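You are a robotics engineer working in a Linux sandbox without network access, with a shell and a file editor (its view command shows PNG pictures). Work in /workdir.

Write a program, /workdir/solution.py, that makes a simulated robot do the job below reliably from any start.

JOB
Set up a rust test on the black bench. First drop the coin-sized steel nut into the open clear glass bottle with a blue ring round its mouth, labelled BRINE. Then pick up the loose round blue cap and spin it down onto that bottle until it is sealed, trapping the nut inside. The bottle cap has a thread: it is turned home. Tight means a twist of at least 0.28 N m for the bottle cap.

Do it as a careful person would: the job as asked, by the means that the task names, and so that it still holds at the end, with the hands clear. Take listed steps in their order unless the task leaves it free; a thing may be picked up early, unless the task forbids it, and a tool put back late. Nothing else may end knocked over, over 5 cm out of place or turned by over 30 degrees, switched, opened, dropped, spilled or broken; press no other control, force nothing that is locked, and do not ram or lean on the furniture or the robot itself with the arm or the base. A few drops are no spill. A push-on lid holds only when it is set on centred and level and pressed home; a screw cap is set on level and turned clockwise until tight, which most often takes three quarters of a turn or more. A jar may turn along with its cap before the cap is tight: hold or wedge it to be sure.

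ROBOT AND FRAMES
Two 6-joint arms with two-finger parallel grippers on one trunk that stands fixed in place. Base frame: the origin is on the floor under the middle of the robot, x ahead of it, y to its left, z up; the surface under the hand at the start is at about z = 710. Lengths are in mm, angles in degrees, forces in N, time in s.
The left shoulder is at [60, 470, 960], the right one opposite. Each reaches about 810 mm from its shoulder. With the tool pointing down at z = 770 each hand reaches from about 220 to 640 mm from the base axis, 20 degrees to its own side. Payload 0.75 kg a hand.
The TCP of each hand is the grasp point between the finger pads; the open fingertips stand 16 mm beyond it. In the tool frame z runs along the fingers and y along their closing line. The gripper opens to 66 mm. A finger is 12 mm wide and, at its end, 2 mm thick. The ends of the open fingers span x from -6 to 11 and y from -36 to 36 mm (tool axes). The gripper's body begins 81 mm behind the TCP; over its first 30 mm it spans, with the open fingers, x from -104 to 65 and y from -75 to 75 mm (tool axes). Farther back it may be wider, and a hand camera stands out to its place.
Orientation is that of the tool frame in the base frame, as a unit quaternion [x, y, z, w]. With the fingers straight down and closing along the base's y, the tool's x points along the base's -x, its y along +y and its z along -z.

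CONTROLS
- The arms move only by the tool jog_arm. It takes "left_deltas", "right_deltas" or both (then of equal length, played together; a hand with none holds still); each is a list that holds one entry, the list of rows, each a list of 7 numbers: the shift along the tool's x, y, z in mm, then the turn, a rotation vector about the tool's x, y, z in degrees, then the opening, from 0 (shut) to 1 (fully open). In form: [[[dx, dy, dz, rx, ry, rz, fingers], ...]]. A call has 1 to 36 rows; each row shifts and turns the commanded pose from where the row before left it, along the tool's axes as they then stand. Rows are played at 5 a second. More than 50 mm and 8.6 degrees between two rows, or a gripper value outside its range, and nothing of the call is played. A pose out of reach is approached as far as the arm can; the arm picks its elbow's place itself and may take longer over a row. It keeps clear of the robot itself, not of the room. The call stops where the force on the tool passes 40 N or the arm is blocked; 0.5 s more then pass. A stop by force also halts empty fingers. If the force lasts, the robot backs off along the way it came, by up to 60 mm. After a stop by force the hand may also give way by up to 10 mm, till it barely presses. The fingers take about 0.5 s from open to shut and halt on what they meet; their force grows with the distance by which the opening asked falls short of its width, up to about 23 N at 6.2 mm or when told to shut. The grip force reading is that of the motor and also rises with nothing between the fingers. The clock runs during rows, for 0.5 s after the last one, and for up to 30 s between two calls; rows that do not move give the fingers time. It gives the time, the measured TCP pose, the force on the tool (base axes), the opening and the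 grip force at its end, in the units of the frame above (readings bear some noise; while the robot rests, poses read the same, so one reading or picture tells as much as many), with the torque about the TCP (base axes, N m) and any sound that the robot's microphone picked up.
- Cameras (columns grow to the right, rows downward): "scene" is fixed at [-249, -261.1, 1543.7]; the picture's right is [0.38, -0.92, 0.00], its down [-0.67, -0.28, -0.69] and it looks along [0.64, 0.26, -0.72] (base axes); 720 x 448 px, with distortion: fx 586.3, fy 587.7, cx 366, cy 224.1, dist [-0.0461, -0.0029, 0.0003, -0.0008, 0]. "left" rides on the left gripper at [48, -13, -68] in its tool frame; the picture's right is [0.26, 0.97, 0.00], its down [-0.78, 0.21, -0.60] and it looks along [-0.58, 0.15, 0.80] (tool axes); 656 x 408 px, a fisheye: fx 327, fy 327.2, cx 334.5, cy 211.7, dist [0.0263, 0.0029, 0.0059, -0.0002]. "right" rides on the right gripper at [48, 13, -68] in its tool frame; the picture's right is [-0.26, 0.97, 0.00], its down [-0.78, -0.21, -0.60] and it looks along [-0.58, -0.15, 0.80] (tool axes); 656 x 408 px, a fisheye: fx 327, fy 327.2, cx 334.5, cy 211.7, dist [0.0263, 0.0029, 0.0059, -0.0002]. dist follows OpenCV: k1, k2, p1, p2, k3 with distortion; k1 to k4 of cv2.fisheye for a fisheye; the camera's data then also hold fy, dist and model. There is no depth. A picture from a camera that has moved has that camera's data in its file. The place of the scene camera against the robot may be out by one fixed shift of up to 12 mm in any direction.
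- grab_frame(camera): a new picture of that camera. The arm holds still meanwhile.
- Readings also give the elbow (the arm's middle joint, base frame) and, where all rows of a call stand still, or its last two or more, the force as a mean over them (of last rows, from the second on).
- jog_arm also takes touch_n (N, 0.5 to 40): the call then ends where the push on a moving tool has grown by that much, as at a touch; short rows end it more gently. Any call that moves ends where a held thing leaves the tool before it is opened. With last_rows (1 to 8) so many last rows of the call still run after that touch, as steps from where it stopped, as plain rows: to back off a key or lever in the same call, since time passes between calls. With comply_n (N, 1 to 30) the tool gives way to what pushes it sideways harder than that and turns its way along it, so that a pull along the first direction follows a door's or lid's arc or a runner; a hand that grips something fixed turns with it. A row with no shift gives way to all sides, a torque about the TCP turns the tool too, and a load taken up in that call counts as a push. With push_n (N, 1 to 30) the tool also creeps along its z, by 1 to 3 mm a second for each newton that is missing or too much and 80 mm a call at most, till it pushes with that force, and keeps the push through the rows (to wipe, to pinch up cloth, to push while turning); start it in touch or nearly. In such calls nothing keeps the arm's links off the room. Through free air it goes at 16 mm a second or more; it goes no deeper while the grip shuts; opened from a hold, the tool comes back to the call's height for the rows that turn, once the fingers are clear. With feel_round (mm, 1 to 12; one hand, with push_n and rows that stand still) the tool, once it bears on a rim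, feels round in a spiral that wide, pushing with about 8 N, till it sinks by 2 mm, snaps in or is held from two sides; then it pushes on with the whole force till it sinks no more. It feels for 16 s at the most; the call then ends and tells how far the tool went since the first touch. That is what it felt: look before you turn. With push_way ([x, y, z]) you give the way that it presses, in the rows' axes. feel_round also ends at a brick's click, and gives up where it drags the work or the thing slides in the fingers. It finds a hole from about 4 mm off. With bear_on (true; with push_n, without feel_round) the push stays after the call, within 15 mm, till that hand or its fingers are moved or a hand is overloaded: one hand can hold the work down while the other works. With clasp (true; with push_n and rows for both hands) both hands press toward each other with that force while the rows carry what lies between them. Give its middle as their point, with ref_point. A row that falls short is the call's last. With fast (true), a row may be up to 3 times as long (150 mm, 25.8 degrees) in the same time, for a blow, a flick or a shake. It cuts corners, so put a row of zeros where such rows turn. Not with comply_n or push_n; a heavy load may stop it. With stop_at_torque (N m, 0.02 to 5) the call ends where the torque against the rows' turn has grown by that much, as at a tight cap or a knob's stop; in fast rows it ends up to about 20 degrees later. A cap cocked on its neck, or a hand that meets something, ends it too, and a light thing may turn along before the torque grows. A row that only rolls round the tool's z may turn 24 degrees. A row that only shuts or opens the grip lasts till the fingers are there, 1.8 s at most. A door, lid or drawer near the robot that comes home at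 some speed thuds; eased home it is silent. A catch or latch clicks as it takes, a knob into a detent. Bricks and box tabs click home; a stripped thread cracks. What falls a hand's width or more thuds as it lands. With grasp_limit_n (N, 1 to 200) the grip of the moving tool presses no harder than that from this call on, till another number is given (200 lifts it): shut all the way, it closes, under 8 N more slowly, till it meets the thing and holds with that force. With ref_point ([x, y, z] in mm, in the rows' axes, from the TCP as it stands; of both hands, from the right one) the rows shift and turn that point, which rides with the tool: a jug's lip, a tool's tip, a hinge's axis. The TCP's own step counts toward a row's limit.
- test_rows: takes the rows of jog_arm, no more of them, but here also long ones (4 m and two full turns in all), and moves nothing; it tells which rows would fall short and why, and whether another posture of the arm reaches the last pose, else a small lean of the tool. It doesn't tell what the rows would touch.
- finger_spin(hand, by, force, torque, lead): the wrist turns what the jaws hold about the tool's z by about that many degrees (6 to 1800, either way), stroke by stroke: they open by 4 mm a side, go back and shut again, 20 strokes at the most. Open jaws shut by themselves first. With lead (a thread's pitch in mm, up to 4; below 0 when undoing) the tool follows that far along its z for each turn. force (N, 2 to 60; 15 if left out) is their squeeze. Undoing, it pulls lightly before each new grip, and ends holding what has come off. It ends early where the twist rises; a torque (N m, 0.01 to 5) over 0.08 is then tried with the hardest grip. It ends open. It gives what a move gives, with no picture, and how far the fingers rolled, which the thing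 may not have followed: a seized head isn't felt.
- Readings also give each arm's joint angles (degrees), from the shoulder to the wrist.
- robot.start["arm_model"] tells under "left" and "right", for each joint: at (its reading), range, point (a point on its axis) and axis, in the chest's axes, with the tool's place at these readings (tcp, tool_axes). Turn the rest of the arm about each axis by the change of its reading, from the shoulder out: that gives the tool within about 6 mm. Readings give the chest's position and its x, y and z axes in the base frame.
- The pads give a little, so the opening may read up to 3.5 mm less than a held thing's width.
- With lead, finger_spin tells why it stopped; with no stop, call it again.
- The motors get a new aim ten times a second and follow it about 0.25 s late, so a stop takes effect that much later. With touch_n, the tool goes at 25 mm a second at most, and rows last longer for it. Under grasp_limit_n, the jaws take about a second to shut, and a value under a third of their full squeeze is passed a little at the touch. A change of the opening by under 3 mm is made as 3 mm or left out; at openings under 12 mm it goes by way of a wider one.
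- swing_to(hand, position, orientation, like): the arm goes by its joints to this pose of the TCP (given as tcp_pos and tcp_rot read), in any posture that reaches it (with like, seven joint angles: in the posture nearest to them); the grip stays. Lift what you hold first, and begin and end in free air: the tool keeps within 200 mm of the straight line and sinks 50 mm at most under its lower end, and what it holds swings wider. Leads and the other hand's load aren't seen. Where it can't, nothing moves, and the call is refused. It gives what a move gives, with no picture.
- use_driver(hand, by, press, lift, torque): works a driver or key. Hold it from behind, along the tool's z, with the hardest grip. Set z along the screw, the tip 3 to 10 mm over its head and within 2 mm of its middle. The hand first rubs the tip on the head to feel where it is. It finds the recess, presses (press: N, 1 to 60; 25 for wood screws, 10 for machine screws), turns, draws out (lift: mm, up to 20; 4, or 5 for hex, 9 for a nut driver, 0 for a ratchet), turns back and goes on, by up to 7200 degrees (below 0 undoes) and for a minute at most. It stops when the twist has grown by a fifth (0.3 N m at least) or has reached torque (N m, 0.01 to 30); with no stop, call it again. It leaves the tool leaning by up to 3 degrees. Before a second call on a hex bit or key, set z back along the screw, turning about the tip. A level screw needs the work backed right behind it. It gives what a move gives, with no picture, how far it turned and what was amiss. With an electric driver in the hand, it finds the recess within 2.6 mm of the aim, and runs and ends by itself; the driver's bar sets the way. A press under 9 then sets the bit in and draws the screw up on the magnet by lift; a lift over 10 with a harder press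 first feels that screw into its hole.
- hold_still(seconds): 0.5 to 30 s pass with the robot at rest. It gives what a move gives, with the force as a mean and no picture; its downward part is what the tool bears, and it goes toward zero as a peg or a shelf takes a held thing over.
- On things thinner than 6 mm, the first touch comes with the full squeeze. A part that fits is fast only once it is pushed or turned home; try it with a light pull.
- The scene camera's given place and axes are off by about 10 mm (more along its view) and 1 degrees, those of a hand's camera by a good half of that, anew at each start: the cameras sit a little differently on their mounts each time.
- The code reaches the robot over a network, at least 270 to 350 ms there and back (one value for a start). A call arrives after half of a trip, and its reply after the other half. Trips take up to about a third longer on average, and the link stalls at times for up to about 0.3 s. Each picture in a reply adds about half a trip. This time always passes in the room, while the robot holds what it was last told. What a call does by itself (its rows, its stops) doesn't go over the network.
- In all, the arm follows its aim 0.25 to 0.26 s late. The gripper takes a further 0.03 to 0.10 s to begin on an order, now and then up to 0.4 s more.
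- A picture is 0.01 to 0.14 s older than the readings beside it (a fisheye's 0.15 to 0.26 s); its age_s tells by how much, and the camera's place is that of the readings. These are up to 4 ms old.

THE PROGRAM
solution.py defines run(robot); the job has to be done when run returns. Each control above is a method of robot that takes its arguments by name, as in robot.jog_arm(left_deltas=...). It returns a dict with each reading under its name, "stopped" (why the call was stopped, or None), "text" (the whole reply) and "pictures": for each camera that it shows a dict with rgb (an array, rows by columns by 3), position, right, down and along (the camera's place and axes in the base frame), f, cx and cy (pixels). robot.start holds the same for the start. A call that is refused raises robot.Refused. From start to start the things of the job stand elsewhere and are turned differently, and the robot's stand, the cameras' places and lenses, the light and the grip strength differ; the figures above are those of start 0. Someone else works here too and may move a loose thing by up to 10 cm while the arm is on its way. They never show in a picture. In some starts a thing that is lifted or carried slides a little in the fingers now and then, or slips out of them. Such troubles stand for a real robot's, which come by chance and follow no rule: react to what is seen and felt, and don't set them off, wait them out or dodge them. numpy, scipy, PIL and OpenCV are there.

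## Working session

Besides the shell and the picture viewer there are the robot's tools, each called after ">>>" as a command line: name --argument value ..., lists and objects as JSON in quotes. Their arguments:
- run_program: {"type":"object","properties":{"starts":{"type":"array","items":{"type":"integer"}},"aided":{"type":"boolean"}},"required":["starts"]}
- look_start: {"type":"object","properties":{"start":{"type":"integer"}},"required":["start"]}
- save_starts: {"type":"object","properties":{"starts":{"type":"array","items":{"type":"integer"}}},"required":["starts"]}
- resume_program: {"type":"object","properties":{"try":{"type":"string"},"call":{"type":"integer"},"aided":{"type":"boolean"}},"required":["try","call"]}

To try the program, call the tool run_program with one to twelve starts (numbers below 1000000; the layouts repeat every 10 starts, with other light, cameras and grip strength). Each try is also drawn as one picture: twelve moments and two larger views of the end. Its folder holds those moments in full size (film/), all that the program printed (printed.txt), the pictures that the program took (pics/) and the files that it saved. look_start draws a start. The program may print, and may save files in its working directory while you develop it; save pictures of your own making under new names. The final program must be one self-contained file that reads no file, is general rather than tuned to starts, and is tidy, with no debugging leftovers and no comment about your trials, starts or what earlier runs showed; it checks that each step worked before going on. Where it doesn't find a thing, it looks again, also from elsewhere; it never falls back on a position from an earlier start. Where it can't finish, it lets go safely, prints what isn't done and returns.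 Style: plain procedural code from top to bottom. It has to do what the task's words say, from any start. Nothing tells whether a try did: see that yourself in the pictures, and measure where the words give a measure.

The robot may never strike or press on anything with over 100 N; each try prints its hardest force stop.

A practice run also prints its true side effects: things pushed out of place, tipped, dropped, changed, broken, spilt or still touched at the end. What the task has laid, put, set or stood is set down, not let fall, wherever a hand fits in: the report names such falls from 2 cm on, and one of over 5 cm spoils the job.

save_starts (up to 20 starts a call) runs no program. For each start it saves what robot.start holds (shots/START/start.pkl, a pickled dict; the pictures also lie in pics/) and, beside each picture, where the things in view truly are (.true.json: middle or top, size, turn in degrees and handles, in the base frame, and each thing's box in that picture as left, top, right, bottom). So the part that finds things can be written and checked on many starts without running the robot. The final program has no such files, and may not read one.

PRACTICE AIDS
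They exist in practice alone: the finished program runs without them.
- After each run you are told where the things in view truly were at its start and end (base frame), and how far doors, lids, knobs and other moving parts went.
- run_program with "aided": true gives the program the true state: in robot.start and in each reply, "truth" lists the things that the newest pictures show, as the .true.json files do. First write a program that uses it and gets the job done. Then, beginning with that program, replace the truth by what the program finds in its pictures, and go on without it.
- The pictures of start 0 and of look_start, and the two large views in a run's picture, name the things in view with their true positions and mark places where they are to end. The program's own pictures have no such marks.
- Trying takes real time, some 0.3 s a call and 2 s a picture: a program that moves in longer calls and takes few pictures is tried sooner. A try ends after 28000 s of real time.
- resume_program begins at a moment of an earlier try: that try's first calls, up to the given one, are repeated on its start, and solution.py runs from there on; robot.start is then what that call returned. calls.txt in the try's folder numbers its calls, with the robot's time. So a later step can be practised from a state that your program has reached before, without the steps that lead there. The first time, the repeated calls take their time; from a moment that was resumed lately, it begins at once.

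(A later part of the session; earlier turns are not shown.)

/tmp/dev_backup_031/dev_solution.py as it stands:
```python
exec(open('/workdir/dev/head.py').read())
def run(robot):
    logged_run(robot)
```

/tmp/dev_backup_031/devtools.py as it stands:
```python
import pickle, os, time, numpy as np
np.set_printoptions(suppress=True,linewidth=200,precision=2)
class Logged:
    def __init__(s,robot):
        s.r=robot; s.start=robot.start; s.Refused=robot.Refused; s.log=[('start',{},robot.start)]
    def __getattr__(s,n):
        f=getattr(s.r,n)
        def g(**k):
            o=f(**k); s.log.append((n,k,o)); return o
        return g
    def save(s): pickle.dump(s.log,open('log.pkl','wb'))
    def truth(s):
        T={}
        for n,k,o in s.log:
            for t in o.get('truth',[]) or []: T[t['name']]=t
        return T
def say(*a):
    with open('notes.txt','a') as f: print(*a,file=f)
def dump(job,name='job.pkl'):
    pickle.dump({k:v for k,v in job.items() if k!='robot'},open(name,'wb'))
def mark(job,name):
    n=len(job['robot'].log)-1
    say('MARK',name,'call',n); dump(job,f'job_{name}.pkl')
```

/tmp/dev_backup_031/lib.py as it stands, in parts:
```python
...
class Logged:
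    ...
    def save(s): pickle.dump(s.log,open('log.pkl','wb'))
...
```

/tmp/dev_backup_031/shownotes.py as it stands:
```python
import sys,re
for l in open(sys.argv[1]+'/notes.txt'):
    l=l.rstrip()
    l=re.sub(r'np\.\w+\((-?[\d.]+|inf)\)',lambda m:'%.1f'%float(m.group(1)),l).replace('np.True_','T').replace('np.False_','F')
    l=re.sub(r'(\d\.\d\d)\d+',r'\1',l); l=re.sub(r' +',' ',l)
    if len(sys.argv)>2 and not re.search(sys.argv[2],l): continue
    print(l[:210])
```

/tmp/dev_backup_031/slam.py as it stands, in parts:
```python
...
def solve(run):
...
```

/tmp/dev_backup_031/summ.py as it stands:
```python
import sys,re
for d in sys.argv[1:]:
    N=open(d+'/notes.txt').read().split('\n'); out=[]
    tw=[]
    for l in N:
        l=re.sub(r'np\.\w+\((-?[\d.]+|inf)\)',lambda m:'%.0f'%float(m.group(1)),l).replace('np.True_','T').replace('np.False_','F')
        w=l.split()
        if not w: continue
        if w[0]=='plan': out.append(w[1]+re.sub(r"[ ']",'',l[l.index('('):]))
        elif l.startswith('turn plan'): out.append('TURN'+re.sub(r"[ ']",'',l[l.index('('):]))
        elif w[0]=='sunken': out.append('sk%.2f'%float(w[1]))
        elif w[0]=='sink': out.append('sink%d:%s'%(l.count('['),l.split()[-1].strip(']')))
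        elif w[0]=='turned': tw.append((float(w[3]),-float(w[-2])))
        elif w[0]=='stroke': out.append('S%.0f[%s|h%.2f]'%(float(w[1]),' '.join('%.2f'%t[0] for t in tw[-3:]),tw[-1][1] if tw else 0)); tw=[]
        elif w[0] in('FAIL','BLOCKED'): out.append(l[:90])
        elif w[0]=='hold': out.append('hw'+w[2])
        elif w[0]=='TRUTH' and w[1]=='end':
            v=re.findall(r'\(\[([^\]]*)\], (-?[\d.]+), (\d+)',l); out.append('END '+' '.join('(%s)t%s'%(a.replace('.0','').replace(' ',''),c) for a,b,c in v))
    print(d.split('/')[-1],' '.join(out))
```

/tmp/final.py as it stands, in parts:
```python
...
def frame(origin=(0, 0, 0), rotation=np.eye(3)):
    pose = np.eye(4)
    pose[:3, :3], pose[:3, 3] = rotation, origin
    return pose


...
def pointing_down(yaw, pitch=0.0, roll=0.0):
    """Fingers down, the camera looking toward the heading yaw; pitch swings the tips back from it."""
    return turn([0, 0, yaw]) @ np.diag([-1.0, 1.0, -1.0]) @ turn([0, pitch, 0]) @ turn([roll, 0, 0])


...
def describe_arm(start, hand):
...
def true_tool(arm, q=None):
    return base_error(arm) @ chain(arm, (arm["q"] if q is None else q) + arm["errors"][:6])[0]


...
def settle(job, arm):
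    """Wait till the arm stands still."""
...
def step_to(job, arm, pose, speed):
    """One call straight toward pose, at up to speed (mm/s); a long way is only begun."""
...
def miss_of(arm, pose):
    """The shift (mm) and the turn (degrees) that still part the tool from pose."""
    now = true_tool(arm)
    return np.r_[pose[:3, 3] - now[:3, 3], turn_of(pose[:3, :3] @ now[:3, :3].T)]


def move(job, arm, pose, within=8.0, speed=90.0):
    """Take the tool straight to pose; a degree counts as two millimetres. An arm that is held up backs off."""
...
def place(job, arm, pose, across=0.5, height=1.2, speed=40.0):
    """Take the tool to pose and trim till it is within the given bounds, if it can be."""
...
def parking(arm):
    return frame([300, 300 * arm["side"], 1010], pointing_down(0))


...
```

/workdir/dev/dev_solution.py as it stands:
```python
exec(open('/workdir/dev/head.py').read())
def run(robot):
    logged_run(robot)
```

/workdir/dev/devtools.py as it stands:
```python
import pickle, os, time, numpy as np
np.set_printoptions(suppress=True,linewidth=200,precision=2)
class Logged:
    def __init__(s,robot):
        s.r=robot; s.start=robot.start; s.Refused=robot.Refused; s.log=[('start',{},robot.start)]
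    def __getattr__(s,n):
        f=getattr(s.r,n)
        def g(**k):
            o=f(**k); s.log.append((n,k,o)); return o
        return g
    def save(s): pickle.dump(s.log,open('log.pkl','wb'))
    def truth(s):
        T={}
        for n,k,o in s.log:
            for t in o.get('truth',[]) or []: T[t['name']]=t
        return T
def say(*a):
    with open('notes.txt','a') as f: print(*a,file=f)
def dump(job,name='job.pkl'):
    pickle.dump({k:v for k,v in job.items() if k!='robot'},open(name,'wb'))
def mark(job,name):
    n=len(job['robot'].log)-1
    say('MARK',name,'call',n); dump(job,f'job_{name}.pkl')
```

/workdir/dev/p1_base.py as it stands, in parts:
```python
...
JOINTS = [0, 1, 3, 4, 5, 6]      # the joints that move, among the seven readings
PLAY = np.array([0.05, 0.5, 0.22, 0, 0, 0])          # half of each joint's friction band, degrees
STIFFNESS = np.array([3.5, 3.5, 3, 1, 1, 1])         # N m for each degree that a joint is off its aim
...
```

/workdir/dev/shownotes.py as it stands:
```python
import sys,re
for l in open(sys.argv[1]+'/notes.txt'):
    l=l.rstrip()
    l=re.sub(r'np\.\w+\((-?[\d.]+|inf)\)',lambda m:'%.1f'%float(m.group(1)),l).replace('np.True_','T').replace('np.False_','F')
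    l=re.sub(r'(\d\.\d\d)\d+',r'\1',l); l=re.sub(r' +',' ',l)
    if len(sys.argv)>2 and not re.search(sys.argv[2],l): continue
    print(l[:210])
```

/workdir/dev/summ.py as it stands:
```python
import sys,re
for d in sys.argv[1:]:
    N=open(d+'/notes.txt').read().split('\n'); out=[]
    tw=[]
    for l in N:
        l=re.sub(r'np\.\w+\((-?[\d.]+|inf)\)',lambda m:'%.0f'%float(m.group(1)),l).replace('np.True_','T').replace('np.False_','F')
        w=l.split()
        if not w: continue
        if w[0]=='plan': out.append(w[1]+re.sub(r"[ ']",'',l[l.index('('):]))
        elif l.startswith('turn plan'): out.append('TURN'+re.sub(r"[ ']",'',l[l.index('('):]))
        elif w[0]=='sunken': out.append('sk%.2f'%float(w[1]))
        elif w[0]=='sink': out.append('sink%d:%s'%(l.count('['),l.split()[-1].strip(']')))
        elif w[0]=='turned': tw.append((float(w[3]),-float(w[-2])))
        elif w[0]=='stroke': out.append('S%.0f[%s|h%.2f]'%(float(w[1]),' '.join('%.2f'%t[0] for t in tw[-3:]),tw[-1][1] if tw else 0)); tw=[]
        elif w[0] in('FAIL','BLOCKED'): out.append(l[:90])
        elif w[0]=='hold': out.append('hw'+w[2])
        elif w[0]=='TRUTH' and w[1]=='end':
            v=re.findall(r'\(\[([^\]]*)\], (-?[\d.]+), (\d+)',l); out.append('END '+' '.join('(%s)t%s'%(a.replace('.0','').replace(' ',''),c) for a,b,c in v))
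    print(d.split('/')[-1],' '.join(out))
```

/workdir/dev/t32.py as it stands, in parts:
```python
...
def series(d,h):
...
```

```bash
cd /workdir && python3 -c "import matplotlib; print(matplotlib.__version__)"; cat > dev/t34.py <<'EOF'
import pickle,numpy as np,cv2
D=pickle.load(open('/tmp/series.pkl','rb'))
def lever(s,j):
    w=s['tool'][:3,3]-120*s['tool'][:3,2]
    return np.linalg.norm(w[:2]-s['points'][j][:2])/400-1
img=np.full((900,1500,3),255,np.uint8)
for r,j in enumerate((1,2)):
  P=[]
  for (d,h),S in D.items():
    for k,s in enumerate(S):
        if s['stopped'] or s['n']=='swing_to': S=S[:k]; break
    X,Y=[],[]
    for s in S:
        dq=s['q'][j]-s['q0'][j]; late=s['c'][j]-s['cm'][j]
        if s['rows']>3 and abs(dq)>1 and dq*late>0 and abs(late)>0.3:
            l=lever(s,j); X.append([1,l,np.sign(dq),np.sign(dq)*l]);Y.append((s['c']-s['q'])[j])
    X,Y=np.array(X),np.array(Y)
    w=np.ones(len(Y))
    for _ in range(5):
        b=np.linalg.solve(X.T@(w[:,None]*X)+np.diag([0,0.02,0,0.05]),X.T@(w*Y)); w=1/(1+((Y-X@b)/0.2)**2)
    for s in S:
        if abs(s['c'][j]-s['c0'][j])<4 and (s['rows'] or s['n']=='hold_still' and abs(s['q']-s['q0']).max()>0.03):
            l=lever(s,j); P.append([s['c'][j]-s['q0'][j]-b[0]-b[1]*l,s['q'][j]-s['q0'][j],lever(s,1),s['rows']>0])
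  P=np.array(P); print(np.percentile(P[:,2],[5,33,66,95]))
  for c,(lo,hi) in enumerate(((-1,-0.1),(-0.1,0.2),(0.2,1))):
    ox,oy=250+500*c,225+450*r
    for g in np.arange(-2.5,2.6,0.5):
        cv2.line(img,(int(ox+g*90),oy-200),(int(ox+g*90),oy+200),(225,225,225) if g%1 else (180,180,180),1)
        if abs(g)<=1: cv2.line(img,(ox-230,int(oy+g*180)),(ox+230,int(oy+g*180)),(200,200,200),1)
    for x,y,l,m in P[(P[:,2]>lo)&(P[:,2]<=hi)]:
        if abs(x)<2.7 and abs(y)<1.2: cv2.circle(img,(int(ox+x*90),int(oy-y*180)),2,(200,0,0) if m else (0,0,220),-1)
    cv2.putText(img,'joint %d lever %.1f..%.1f'%(j,lo,hi),(ox-230,oy-205),0,0.5,(0,0,0))
cv2.imwrite('pics/m0.png',img)
EOF
python3 dev/t34.py; for d in runs/025_* runs/029_*; do python3 dev/shownotes.py $d 'sink' | sed "s|^|${d#runs/}|"; done
```

```text
[-0.27133006  0.06123997  0.29774738  0.4326226 ]
[-0.27112895  0.06112404  0.29693499  0.43234229]
025_start13 sink [-0.1 -0.3 2. ] [ 0.2 -0.3 2.1] [ 1.4 -0.2 1.3] [ 0.9 0.9 -1.9] [ 0.3 -0.4 -2.1] [-1. 1.5 -4.5] [ -0.5 -0.2 -10.5]
025_start14 sink [-0.5 0.3 1.4] [ 0.2 -2.2 -0.8] [ 0.4 -1.1 -1.3] [-0.2 1. -3.6] [ 1.1 0.1 -10.6]
025_start15 sink [-0.1 -0.1 0.1] [ 0.1 1. -3.1] [-0.3 1.6 -6. ] [ -0.1 -0.5 -10.2]
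025_start16 sink [-0. 0.4 1.7] [-0. -0.6 2.7] [-0.3 -0.3 0.7] [-0.1 -0.6 -1. ] [ 0.6 -1. -2.1] [ -0.8 2.1 -10.2] [ -0.8 -0.1 -10.6]
025_start24 sink [-0.3 0.2 0.2] [-1.4 0.6 -0.6] [-0.4 -0.9 -0.6] [-0.5 -0.2 -1.5] [-0.2 1.4 -7.9] [ 0.3 1.8 -10.6]
025_start25 sink [0.2 0.3 1.4] [-0.5 -0.7 1.5] [ 0.6 -1.3 1.5] [-0.5 -0.5 -2.4] [-0.2 -0.7 0.2] [ 0.1 0. -1.5] [1. 2.6 0.9] [ 2.8 -2. -0.6] [-2.6 0.4 -0.8]
025_start25 sink [-0.3 -0.1 1.1] [-0.1 -0.6 -0.6] [-0.3 -0.6 -0.8] [-0.4 -0. -2.4] [-1.3 1.3 -6.9] [-0.6 -1.4 -8.2]
029_start10 sink [-0.5 -0.4 0.7] [-0.1 -0.5 -1.6] [ 0.5 0. -2.7] [-0. 1. -5.] [ 0.3 0.5 -11.4]
029_start11 sink [0.5 0.1 1.1] [ 0.9 -1. 1.4] [0.4 0.2 0.4] [ 0.2 0.8 -3.1] [ 0.3 -0.2 -4.9] [ 0.4 -0.3 -10.5]
029_start12 sink [0.1 0.2 0.8] [2.3 0.7 0.4] [ 1.7 0.4 -0.7] [ 1.5 0.5 -0.6] [ 1.2 0.8 -0.6] [ 0.7 -0.2 -0.7] [-4.2 -2.3 -6.5] [ -0. 2.6 -10.1]
029_start17 sink [ 0.3 -0.2 0.7] [ 0.1 -0.7 0.2] [0. 1. 0.] [ 1. 1.2 -0.8] [ 1.1 1.1 -0.9] [-0.8 -3.1 -9.5] [-1.7 -0.7 -8.9]
029_start18 sink [ 0.6 -0.2 0.2] [-0.2 0.9 -2.8] [-0.2 -0.5 -3.8] [ 0.1 -0.8 -10.6]
029_start19 sink [0.3 0. 2.6] [-0.5 1.3 0.8] [-0.9 1.7 -1. ] [ 0.6 -1.1 -1.3] [ 1.4 -1.7 -0.8] [-0.8 -2.7 -1.3] [-0.6 2.8 -5.8] [ 3. 0.5 -10.7]
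029_start20 sink [-0.2 0.4 1.2] [ 0.5 0.6 -1.2] [-0. -0.4 -3.1] [-0.6 -0.6 -5.7] [-1.7 -3.2 -9.2]
029_start21 sink [ 0.4 -0.1 1.2] [ 0.8 -0.9 -0.4] [ 0.3 0.8 -2.9] [ 0.2 1.2 -6.1] [ 0.4 0.2 -11.3]Traceback (most recent call last):
  File "<string>", line 1, in <module>
    import matplotlib; print(matplotlib.__version__)
    ^^^^^^^^^^^^^^^^^
ModuleNotFoundError: No module named 'matplotlib'
```

View /workdir/pics/m0.png

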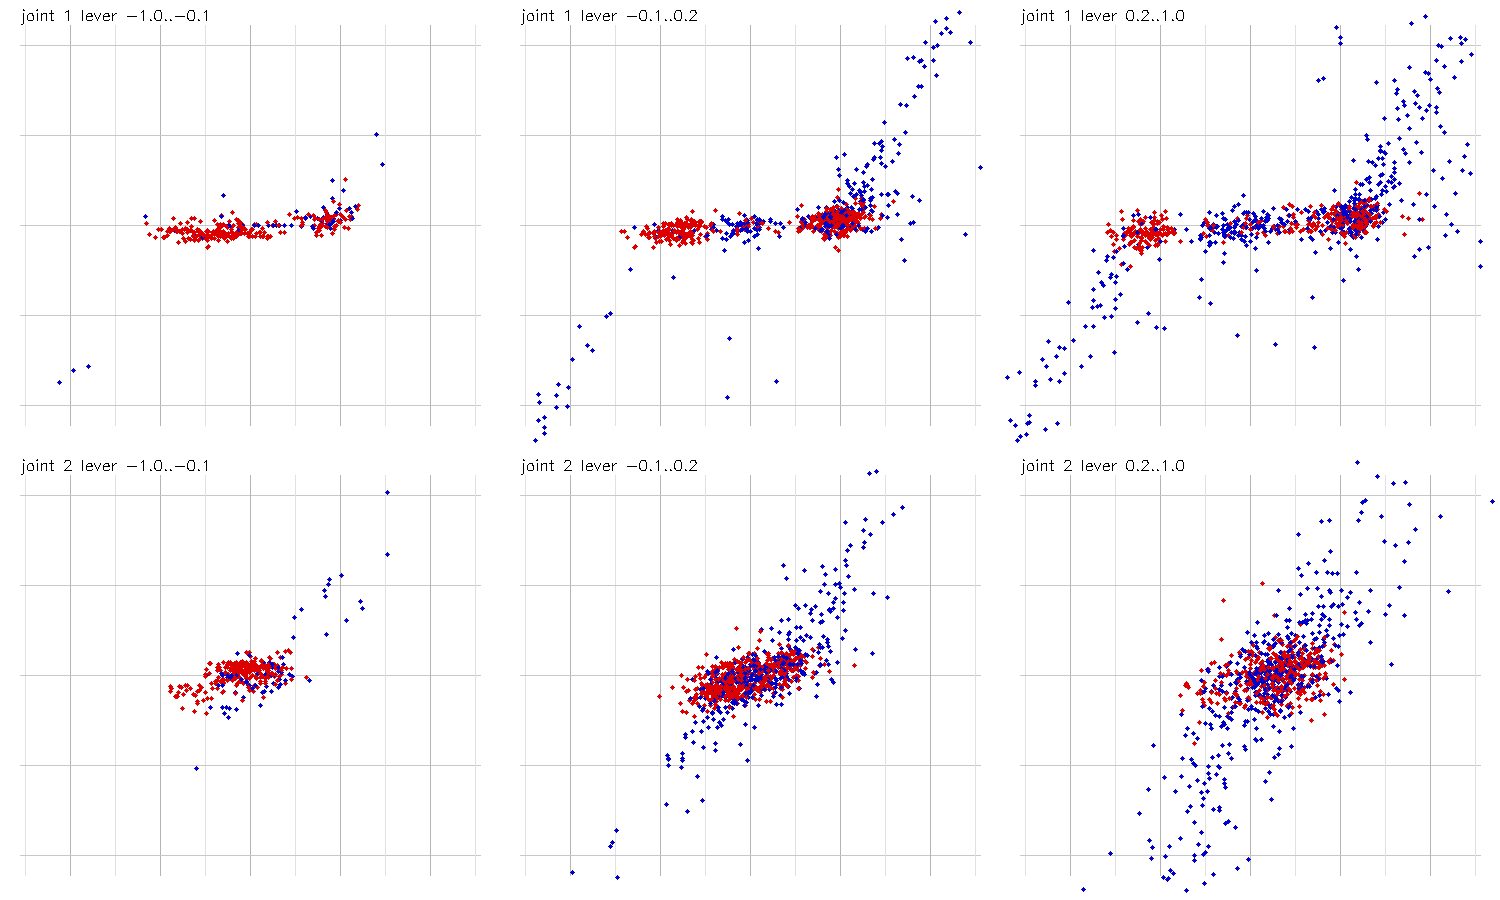

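```bash
cd /workdir && cat > solution.py <<'EOF'
exec(open('/workdir/dev/head.py').read())
def run(robot):
    robot=Logged(robot)
    job={"robot":robot,"reading":robot.start,"views":[],"links":[]}
    for h in HANDS: job[h]=describe_arm(robot.start,h)
    for h in HANDS: move(job,job[h],parking(job[h]),within=25)
    arm=job['left']; res=[]
    SET=[(0.05,0.5,0.22),(0.08,0.9,0.22),(0.08,0.9,0.38),(0.08,1.15,0.22),(0.08,1.15,0.38)]
    for pi,(p,yaw,pitch) in enumerate((((425,10,895),-20,-14),((320,60,895),-40,0))):
        for rep in range(4):
            for si,S in enumerate(SET):
                PLAY[:3]=S; arm['slack']=np.clip(arm['slack']*3,-PLAY,PLAY)
                rng=np.random.default_rng(rep)
                def pose(dz,t): return frame(np.array(p)+UP*dz,pointing_down(yaw,pitch+t[0],t[1]))
                t0,t1=rng.normal(0,[1.5,0.3]),rng.normal(0,[1.5,0.3])
                move(job,arm,pose(55,t0)); move(job,arm,pose(28,t0),within=6)
                n0=len(robot.log); place(job,arm,pose(4,t0),0.35,1.5,25); n1=len(robot.log); e1=miss_of(arm,pose(4,t0))
                settle(job,arm); n2=len(robot.log)
                place(job,arm,pose(1.5,t1),0.35,1.0,15); n3=len(robot.log); e2=miss_of(arm,pose(1.5,t1))
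                E=[]
                for k in range(4):
                    g=pose(true_tool(arm)[2,3]-p[2]-2,t1); step_to(job,arm,g,8); E.append(miss_of(arm,g))
                res.append((pi,si,rep,n1-n0,n2-n1,n3-n2,e1,e2,np.array(E)))
    pickle.dump(res,open('res.pkl','wb')); robot.save()
    move(job,arm,parking(arm),within=25)
EOF
cat > dev/t35.py <<'EOF'
import sys,pickle,numpy as np
R=[r for d in sys.argv[1:] for r in pickle.load(open(d+'/res.pkl','rb'))]
for pi in sorted({r[0] for r in R}):
    for si in sorted({r[1] for r in R}):
        S=[r for r in R if r[0]==pi and r[1]==si]
        E=np.concatenate([r[8] for r in S]); lat=np.hypot(E[:,0],E[:,1])
        e=np.array([r[6] for r in S]+[r[7] for r in S])
        print(pi,si,'calls %.1f settle %.1f calls %.1f'%tuple(np.mean([r[3:6] for r in S],0)),'| place lat rms %.2f z %.2f'%(np.sqrt(np.mean(e[:,0]**2+e[:,1]**2)),np.sqrt(np.mean(e[:,2]**2))),'| steps lat rms %.2f max %.2f z mean %.2f sd %.2f'%(np.sqrt(np.mean(lat**2)),lat.max(),E[:,2].mean(),E[:,2].std()))
EOF
```

```text
(no output)
```

>>> run_program --starts '[106,25,12]' --aided true

```text
start 106: the program ran to its end; ended at 1553 s after 879 calls; force stops 0; side effects: none; picture: runs/034_start106/film.png
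truly, at the start (base frame, mm): nut middle [450.0, -185.0, 714.0], turned 142.0 degrees; lab bottle middle [432.0, 16.0, 780.0], turned 75.0 degrees; bottle cap middle [350.0, 120.0, 718.0], turned -90.0 degrees; marker pen middle [521.0, 147.0, 719.0], turned -176.0 degrees; marker cap middle [526.0, 96.0, 718.0], turned -176.0 degrees
truly, at the end (base frame, mm): nut middle [450.0, -185.0, 714.0], turned 142.0 degrees; lab bottle middle [432.0, 16.0, 780.0], turned 75.0 degrees; bottle cap middle [350.0, 120.0, 718.0], turned -90.0 degrees; medium lab beaker middle [560.0, 360.0, 757.0], turned -80.0 degrees; pad of report forms middle [540.0, -340.0, 714.0], turned -85.0 degrees; marker pen middle [521.0, 147.0, 719.0], turned -176.0 degrees; petri dish middle [550.0, -190.0, 717.0], turned -90.0 degrees; small lab beaker middle [611.0, 271.0, 748.0], turned -120.0 degrees; aluminium strip middle [520.0, 504.0, 711.0], turned -90.0 degrees; second strip end middle [551.0, 469.0, 711.0], turned to 0.0 degrees (shut 0.0, open 90.0); marker cap middle [526.0, 96.0, 718.0], turned -176.0 degrees; blue bottle cap middle [710.0, 400.0, 878.0], turned -90.0 degrees; stirrer plate heat dial middle [623.0, 145.0, 760.0], turned to 270.0 degrees (shut 270.0, open 0.0); third strip end middle [588.0, 457.0, 711.0], turned to 0.0 degrees (shut 0.0, open 90.0); aluminium strip middle [551.0, 519.0, 711.0], turned -90.0 degrees; conical flask middle [580.0, -70.0, 782.0], turned -90.0 degrees
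truly, parts that move: second strip end turns from 0 (shut) to 90 (open) degrees: 0 at the start, 0 to 0 on the way, 0 at the end; stirrer plate heat dial turns from 270 (shut) to 0 (open) degrees: 270 at the start, 270 to 270 on the way, 270 at the end; third strip end turns from 0 (shut) to 90 (open) degrees: 0 at the start, 0 to 0 on the way, 0 at the end; stirrer plate stir dial turns from 0 (shut) to 180 (open) degrees: 0 at the start, 0 to 0 on the way, 0 at the end

start 25: the program ran to its end; ended at 1670 s after 920 calls; force stops 0; side effects: none; picture: runs/034_start25/film.png
truly, at the start (base frame, mm): nut middle [412.0, -125.0, 714.0], turned -175.0 degrees; lab bottle middle [430.0, -10.0, 780.0], turned 106.0 degrees; bottle cap middle [300.0, 170.0, 718.0], turned -90.0 degrees; marker cap middle [476.0, 146.0, 718.0], turned -176.0 degrees; conical flask middle [530.0, -20.0, 782.0], turned -90.0 degrees; marker pen middle [471.0, 197.0, 719.0], turned -176.0 degrees; petri dish middle [500.0, -140.0, 717.0], turned -90.0 degrees; stirrer plate stir dial middle [573.0, 105.0, 760.0], turned to 0.0 degrees (shut 0.0, open 180.0); stirrer plate heat dial middle [573.0, 195.0, 760.0], turned to 270.0 degrees (shut 270.0, open 0.0); pad of report forms middle [490.0, -290.0, 714.0], turned -85.0 degrees; small lab beaker middle [561.0, 321.0, 748.0], turned -120.0 degrees; medium lab beaker middle [510.0, 410.0, 757.0], turned -80.0 degrees; measuring cylinder middle [700.0, -40.0, 835.0], turned -90.0 degrees; lab balance tare button middle [641.0, -300.0, 771.0], slid to -0.0 (shut 0.0, open 2.0)
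truly, at the end (base frame, mm): nut middle [412.0, -125.0, 714.0], turned -175.0 degrees; lab bottle middle [430.0, -10.0, 780.0], turned 106.0 degrees; bottle cap middle [300.0, 170.0, 718.0], turned -90.0 degrees; marker pen middle [471.0, 197.0, 719.0], turned -176.0 degrees; medium lab beaker middle [510.0, 410.0, 757.0], turned -80.0 degrees; pad of report forms middle [490.0, -290.0, 714.0], turned -85.0 degrees; marker cap middle [476.0, 146.0, 718.0], turned -176.0 degrees; small lab beaker middle [561.0, 321.0, 748.0], turned -120.0 degrees; stirrer plate heat dial middle [573.0, 195.0, 760.0], turned to 270.0 degrees (shut 270.0, open 0.0); petri dish middle [500.0, -140.0, 717.0], turned -90.0 degrees; first strip end middle [470.0, 504.0, 711.0], turned to 0.0 degrees (shut 0.0, open 90.0); blue bottle cap middle [660.0, 450.0, 878.0], turned -90.0 degrees; lab balance tare button middle [641.0, -300.0, 771.0], slid to -0.0 (shut 0.0, open 2.0); stirrer plate stir dial middle [573.0, 105.0, 760.0], turned to 0.0 degrees (shut 0.0, open 180.0); second strip end middle [501.0, 519.0, 711.0], turned to 0.0 degrees (shut 0.0, open 90.0); aluminium strip middle [470.0, 554.0, 711.0], turned -90.0 degrees
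truly, parts that move: stirrer plate stir dial turns from 0 (shut) to 180 (open) degrees: 0 at the start, 0 to 0 on the way, 0 at the end; stirrer plate heat dial turns from 270 (shut) to 0 (open) degrees: 270 at the start, 270 to 270 on the way, 270 at the end; lab balance tare button slides from 0 (shut) to 2 (open) mm: -0 at the start, -0 to -0 on the way, -0 at the end; first strip end turns from 0 (shut) to 90 (open) degrees: 0 at the start, 0 to 0 on the way, 0 at the end; second strip end turns from 0 (shut) to 90 (open) degrees: 0 at the start, 0 to 0 on the way, 0 at the end

start 12: the program ran to its end; ended at 1667 s after 936 calls; force stops 0; side effects: none; picture: runs/034_start12/film.png
truly, at the start (base frame, mm): nut middle [476.0, -195.0, 714.0], turned -100.0 degrees; lab bottle middle [323.0, -117.0, 780.0], turned 156.0 degrees; bottle cap middle [350.0, 70.0, 718.0], turned -90.0 degrees; marker cap middle [526.0, 46.0, 718.0], turned -176.0 degrees; marker pen middle [521.0, 97.0, 719.0], turned -176.0 degrees; petri dish middle [550.0, -240.0, 717.0], turned -90.0 degrees; conical flask middle [580.0, -120.0, 782.0], turned -90.0 degrees; stirrer plate stir dial middle [623.0, 5.0, 760.0], turned to 0.0 degrees (shut 0.0, open 180.0); stirrer plate heat dial middle [623.0, 95.0, 760.0], turned to 270.0 degrees (shut 270.0, open 0.0); pad of report forms middle [540.0, -390.0, 714.0], turned -85.0 degrees; small lab beaker middle [611.0, 221.0, 748.0], turned -120.0 degrees; medium lab beaker middle [560.0, 310.0, 757.0], turned -80.0 degrees
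truly, at the end (base frame, mm): nut middle [476.0, -195.0, 714.0], turned -100.0 degrees; lab bottle middle [323.0, -117.0, 780.0], turned 156.0 degrees; medium lab beaker middle [560.0, 310.0, 757.0], turned -80.0 degrees; bottle cap middle [350.0, 70.0, 718.0], turned -90.0 degrees; first strip end middle [520.0, 404.0, 711.0], turned to 0.0 degrees (shut 0.0, open 90.0); petri dish middle [550.0, -240.0, 717.0], turned -90.0 degrees; pad of report forms middle [540.0, -390.0, 714.0], turned -85.0 degrees; aluminium strip middle [520.0, 454.0, 711.0], turned -90.0 degrees; second strip end middle [551.0, 419.0, 711.0], turned to 0.0 degrees (shut 0.0, open 90.0); marker pen middle [521.0, 97.0, 719.0], turned -176.0 degrees; conical flask middle [580.0, -120.0, 782.0], turned -90.0 degrees; small lab beaker middle [611.0, 221.0, 748.0], turned -120.0 degrees; aluminium strip middle [551.0, 469.0, 711.0], turned -90.0 degrees; third strip end middle [588.0, 407.0, 711.0], turned to 0.0 degrees (shut 0.0, open 90.0); blue bottle cap middle [710.0, 350.0, 878.0], turned -90.0 degrees; spent specimen piece middle [515.0, 525.0, 711.0], turned -180.0 degrees
truly, parts that move: stirrer plate stir dial turns from 0 (shut) to 180 (open) degrees: 0 at the start, 0 to 0 on the way, 0 at the end; stirrer plate heat dial turns from 270 (shut) to 0 (open) degrees: 270 at the start, 270 to 270 on the way, 270 at the end; first strip end turns from 0 (shut) to 90 (open) degrees: 0 at the start, 0 to 0 on the way, 0 at the end; second strip end turns from 0 (shut) to 90 (open) degrees: 0 at the start, 0 to 0 on the way, 0 at the end; third strip end turns from 0 (shut) to 90 (open) degrees: 0 at the start, 0 to 0 on the way, 0 at the end
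```

```bash
cd /workdir && for d in runs/034_*; do echo $d; python3 dev/t35.py $d; done; echo all; python3 dev/t35.py runs/034_*
```

```text
runs/034_start106
0 0 calls 6.5 settle 1.5 calls 7.8 | place lat rms 0.40 z 1.18 | steps lat rms 0.96 max 1.87 z mean -0.84 sd 2.06
0 1 calls 9.0 settle 3.2 calls 8.2 | place lat rms 0.44 z 0.87 | steps lat rms 1.39 max 2.73 z mean 0.85 sd 1.33
0 2 calls 6.5 settle 1.8 calls 7.2 | place lat rms 0.29 z 0.90 | steps lat rms 2.00 max 4.70 z mean 0.57 sd 3.85
0 3 calls 7.0 settle 2.8 calls 5.8 | place lat rms 0.39 z 0.65 | steps lat rms 1.05 max 1.79 z mean 0.31 sd 1.56
0 4 calls 6.2 settle 1.0 calls 5.0 | place lat rms 0.36 z 0.89 | steps lat rms 1.52 max 2.72 z mean 0.53 sd 2.02
1 0 calls 5.5 settle 1.0 calls 6.0 | place lat rms 0.25 z 0.96 | steps lat rms 0.84 max 1.99 z mean -0.34 sd 2.45
1 1 calls 5.5 settle 3.8 calls 3.8 | place lat rms 0.38 z 0.71 | steps lat rms 0.96 max 1.84 z mean -0.12 sd 1.29
1 2 calls 6.8 settle 3.2 calls 5.8 | place lat rms 0.40 z 0.70 | steps lat rms 1.42 max 2.56 z mean -0.04 sd 1.47
1 3 calls 4.8 settle 2.2 calls 9.2 | place lat rms 0.44 z 0.78 | steps lat rms 1.02 max 1.75 z mean 0.46 sd 0.93
1 4 calls 7.2 settle 3.5 calls 7.5 | place lat rms 0.36 z 0.99 | steps lat rms 1.73 max 2.84 z mean 0.28 sd 1.35
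runs/034_start12
0 0 calls 10.0 settle 2.5 calls 7.2 | place lat rms 0.45 z 1.35 | steps lat rms 1.59 max 3.97 z mean -0.93 sd 3.80
0 1 calls 5.2 settle 4.2 calls 10.8 | place lat rms 0.37 z 1.26 | steps lat rms 1.23 max 2.92 z mean 0.00 sd 2.52
0 2 calls 6.8 settle 4.0 calls 5.5 | place lat rms 0.33 z 0.63 | steps lat rms 1.65 max 3.32 z mean -0.33 sd 2.52
0 3 calls 6.8 settle 5.2 calls 6.8 | place lat rms 0.29 z 1.21 | steps lat rms 1.39 max 2.25 z mean 0.03 sd 1.63
0 4 calls 6.8 settle 3.2 calls 8.5 | place lat rms 0.42 z 1.25 | steps lat rms 1.41 max 2.52 z mean 0.06 sd 1.66
1 0 calls 6.0 settle 1.0 calls 10.0 | place lat rms 0.37 z 0.97 | steps lat rms 0.99 max 1.90 z mean -0.54 sd 1.39
1 1 calls 3.0 settle 6.0 calls 9.0 | place lat rms 0.25 z 0.97 | steps lat rms 1.02 max 2.15 z mean -0.07 sd 1.22
1 2 calls 5.2 settle 2.2 calls 5.8 | place lat rms 0.32 z 0.88 | steps lat rms 1.24 max 2.37 z mean -0.07 sd 1.77
1 3 calls 4.5 settle 3.8 calls 6.5 | place lat rms 0.33 z 0.93 | steps lat rms 1.11 max 2.72 z mean 0.69 sd 0.80
1 4 calls 4.2 settle 3.0 calls 6.0 | place lat rms 0.52 z 1.08 | steps lat rms 1.15 max 2.33 z mean 0.62 sd 1.34
runs/034_start25
0 0 calls 6.0 settle 3.0 calls 10.5 | place lat rms 0.34 z 1.12 | steps lat rms 0.90 max 1.66 z mean -0.74 sd 1.79
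0 1 calls 6.8 settle 5.2 calls 7.2 | place lat rms 0.28 z 1.04 | steps lat rms 1.83 max 3.83 z mean -0.89 sd 2.52
0 2 calls 5.2 settle 4.5 calls 6.8 | place lat rms 0.40 z 1.09 | steps lat rms 1.13 max 1.80 z mean -0.05 sd 2.10
0 3 calls 6.2 settle 3.5 calls 6.8 | place lat rms 0.35 z 0.89 | steps lat rms 1.10 max 1.89 z mean -0.16 sd 1.46
0 4 calls 7.8 settle 6.8 calls 7.8 | place lat rms 0.32 z 0.90 | steps lat rms 1.70 max 4.36 z mean 1.16 sd 1.95
1 0 calls 6.5 settle 2.0 calls 5.5 | place lat rms 0.37 z 1.12 | steps lat rms 1.16 max 2.15 z mean -0.17 sd 1.28
1 1 calls 3.8 settle 4.5 calls 7.2 | place lat rms 0.34 z 0.77 | steps lat rms 1.06 max 1.77 z mean -0.16 sd 1.14
1 2 calls 4.5 settle 2.8 calls 8.5 | place lat rms 0.43 z 0.94 | steps lat rms 1.14 max 2.21 z mean -0.08 sd 1.52
1 3 calls 6.8 settle 1.8 calls 5.2 | place lat rms 0.34 z 0.62 | steps lat rms 1.19 max 2.64 z mean 0.45 sd 1.26
1 4 calls 4.5 settle 2.2 calls 5.0 | place lat rms 0.36 z 0.97 | steps lat rms 1.56 max 2.55 z mean 0.71 sd 1.41
all
0 0 calls 7.5 settle 2.3 calls 8.5 | place lat rms 0.40 z 1.22 | steps lat rms 1.19 max 3.97 z mean -0.84 sd 2.70
0 1 calls 7.0 settle 4.2 calls 8.8 | place lat rms 0.37 z 1.07 | steps lat rms 1.50 max 3.83 z mean -0.01 sd 2.31
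0 2 calls 6.2 settle 3.4 calls 6.5 | place lat rms 0.34 z 0.89 | steps lat rms 1.64 max 4.70 z mean 0.06 sd 2.94
0 3 calls 6.7 settle 3.8 calls 6.4 | place lat rms 0.35 z 0.95 | steps lat rms 1.19 max 2.25 z mean 0.06 sd 1.56
0 4 calls 6.9 settle 3.7 calls 7.1 | place lat rms 0.37 z 1.03 | steps lat rms 1.55 max 4.36 z mean 0.58 sd 1.93
1 0 calls 6.0 settle 1.3 calls 7.2 | place lat rms 0.33 z 1.02 | steps lat rms 1.01 max 2.15 z mean -0.35 sd 1.79
1 1 calls 4.1 settle 4.8 calls 6.7 | place lat rms 0.33 z 0.82 | steps lat rms 1.01 max 2.15 z mean -0.12 sd 1.22
1 2 calls 5.5 settle 2.8 calls 6.7 | place lat rms 0.39 z 0.85 | steps lat rms 1.27 max 2.56 z mean -0.06 sd 1.59
1 3 calls 5.3 settle 2.6 calls 7.0 | place lat rms 0.37 z 0.78 | steps lat rms 1.11 max 2.72 z mean 0.53 sd 1.02
1 4 calls 5.3 settle 2.9 calls 6.2 | place lat rms 0.42 z 1.01 | steps lat rms 1.50 max 2.84 z mean 0.53 sd 1.38
```

```bash
cd /workdir && grep -n "^PLAY" dev/p1_base.py && sed -i 's/^PLAY = np.array(\[0.05, 0.5, 0.22, 0, 0, 0\])          #/PLAY = np.array([0.08, 1.1, 0.22, 0, 0, 0])          #/' dev/p1_base.py && grep -n "^PLAY" dev/p1_base.py && cp dev/dev_solution.py solution.py && ls dev/final_032.py && python3 dev/summ.py runs/025_start24 runs/025_start25 runs/029_start12 runs/029_start17 runs/029_start19 runs/033_start106
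```

```text
30:PLAY = np.array([0.05, 0.5, 0.22, 0, 0, 0])          # half of each joint's friction band, degrees
30:PLAY = np.array([0.08, 1.1, 0.22, 0, 0, 0])          # half of each joint's friction band, degrees
dev/final_032.py
025_start24 nut(16,right,196,12,T) sk0.86 cap(10,left,50,0,T) sink6:-10.6 TURN(6,left,80,0,280,93) hw61.6 S264[0.11 0.17 0.58|h0.20] END (289,5,718)t0 (292,0,846)t0 (292,0,780)t0
025_start25 nut(35,right,184,24,T) sk0.84 cap(28,left,-80,-20,T) sink9:-0.8 sink6:-8.2 TURN(37,right,110,-26,80,-52) hw62.5 S119[0.11 0.12 0.16|h0.16] S200[0.05 0.13 0.17|h0.07] S273[0.17 0.54 0.61|h0.46] END (434,-8,718)t0 (429,-9,846)t0 (429,-9,780)t0
029_start12 nut(188,right,19,-12,T) sk0.87 cap(25,right,70,-20,T) sink8:-10.1 TURN(6,right,-170,0,280,-96) hw61.7 S261[0.34 0.55 0.66|h0.47] END (319,-120,718)t0 (318,-118,846)t0 (318,-118,780)t0
029_start17 nut(18,right,286,24,T) sk0.85 cap(33,right,80,-26,T) sink7:-8.9 TURN(5,right,-170,0,280,-72) hw61.5 S280[0.36 0.51 0.60|h0.35] END (349,-88,718)t0 (356,-85,846)t0 (356,-85,780)t0
029_start19 nut(9,right,-3,12,T) sk0.84 cap(41,left,-80,-32,T) sink8:-10.7 TURN(5,right,-170,0,280,-68) hw62.6 S281[0.48 0.51 0.58|h0.40] END (397,-76,718)t0 (396,-75,846)t0 (396,-75,780)t0
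033_start106 nut(22,right,141,12,T) sk0.81 cap(19,left,-70,-14,T) sink9:9.3 sink7:-6.2 TURN(29,left,-20,-14,80,63) hw61.0 S119[0.09 0.11 0.13|h-0.00] S198[0.05 0.12 0.14|h0.06] S270[0.02 0.27 0.56|h0.43] END (458,36,718)t0 (441,24,846)t0 (441,24,780)t0
```

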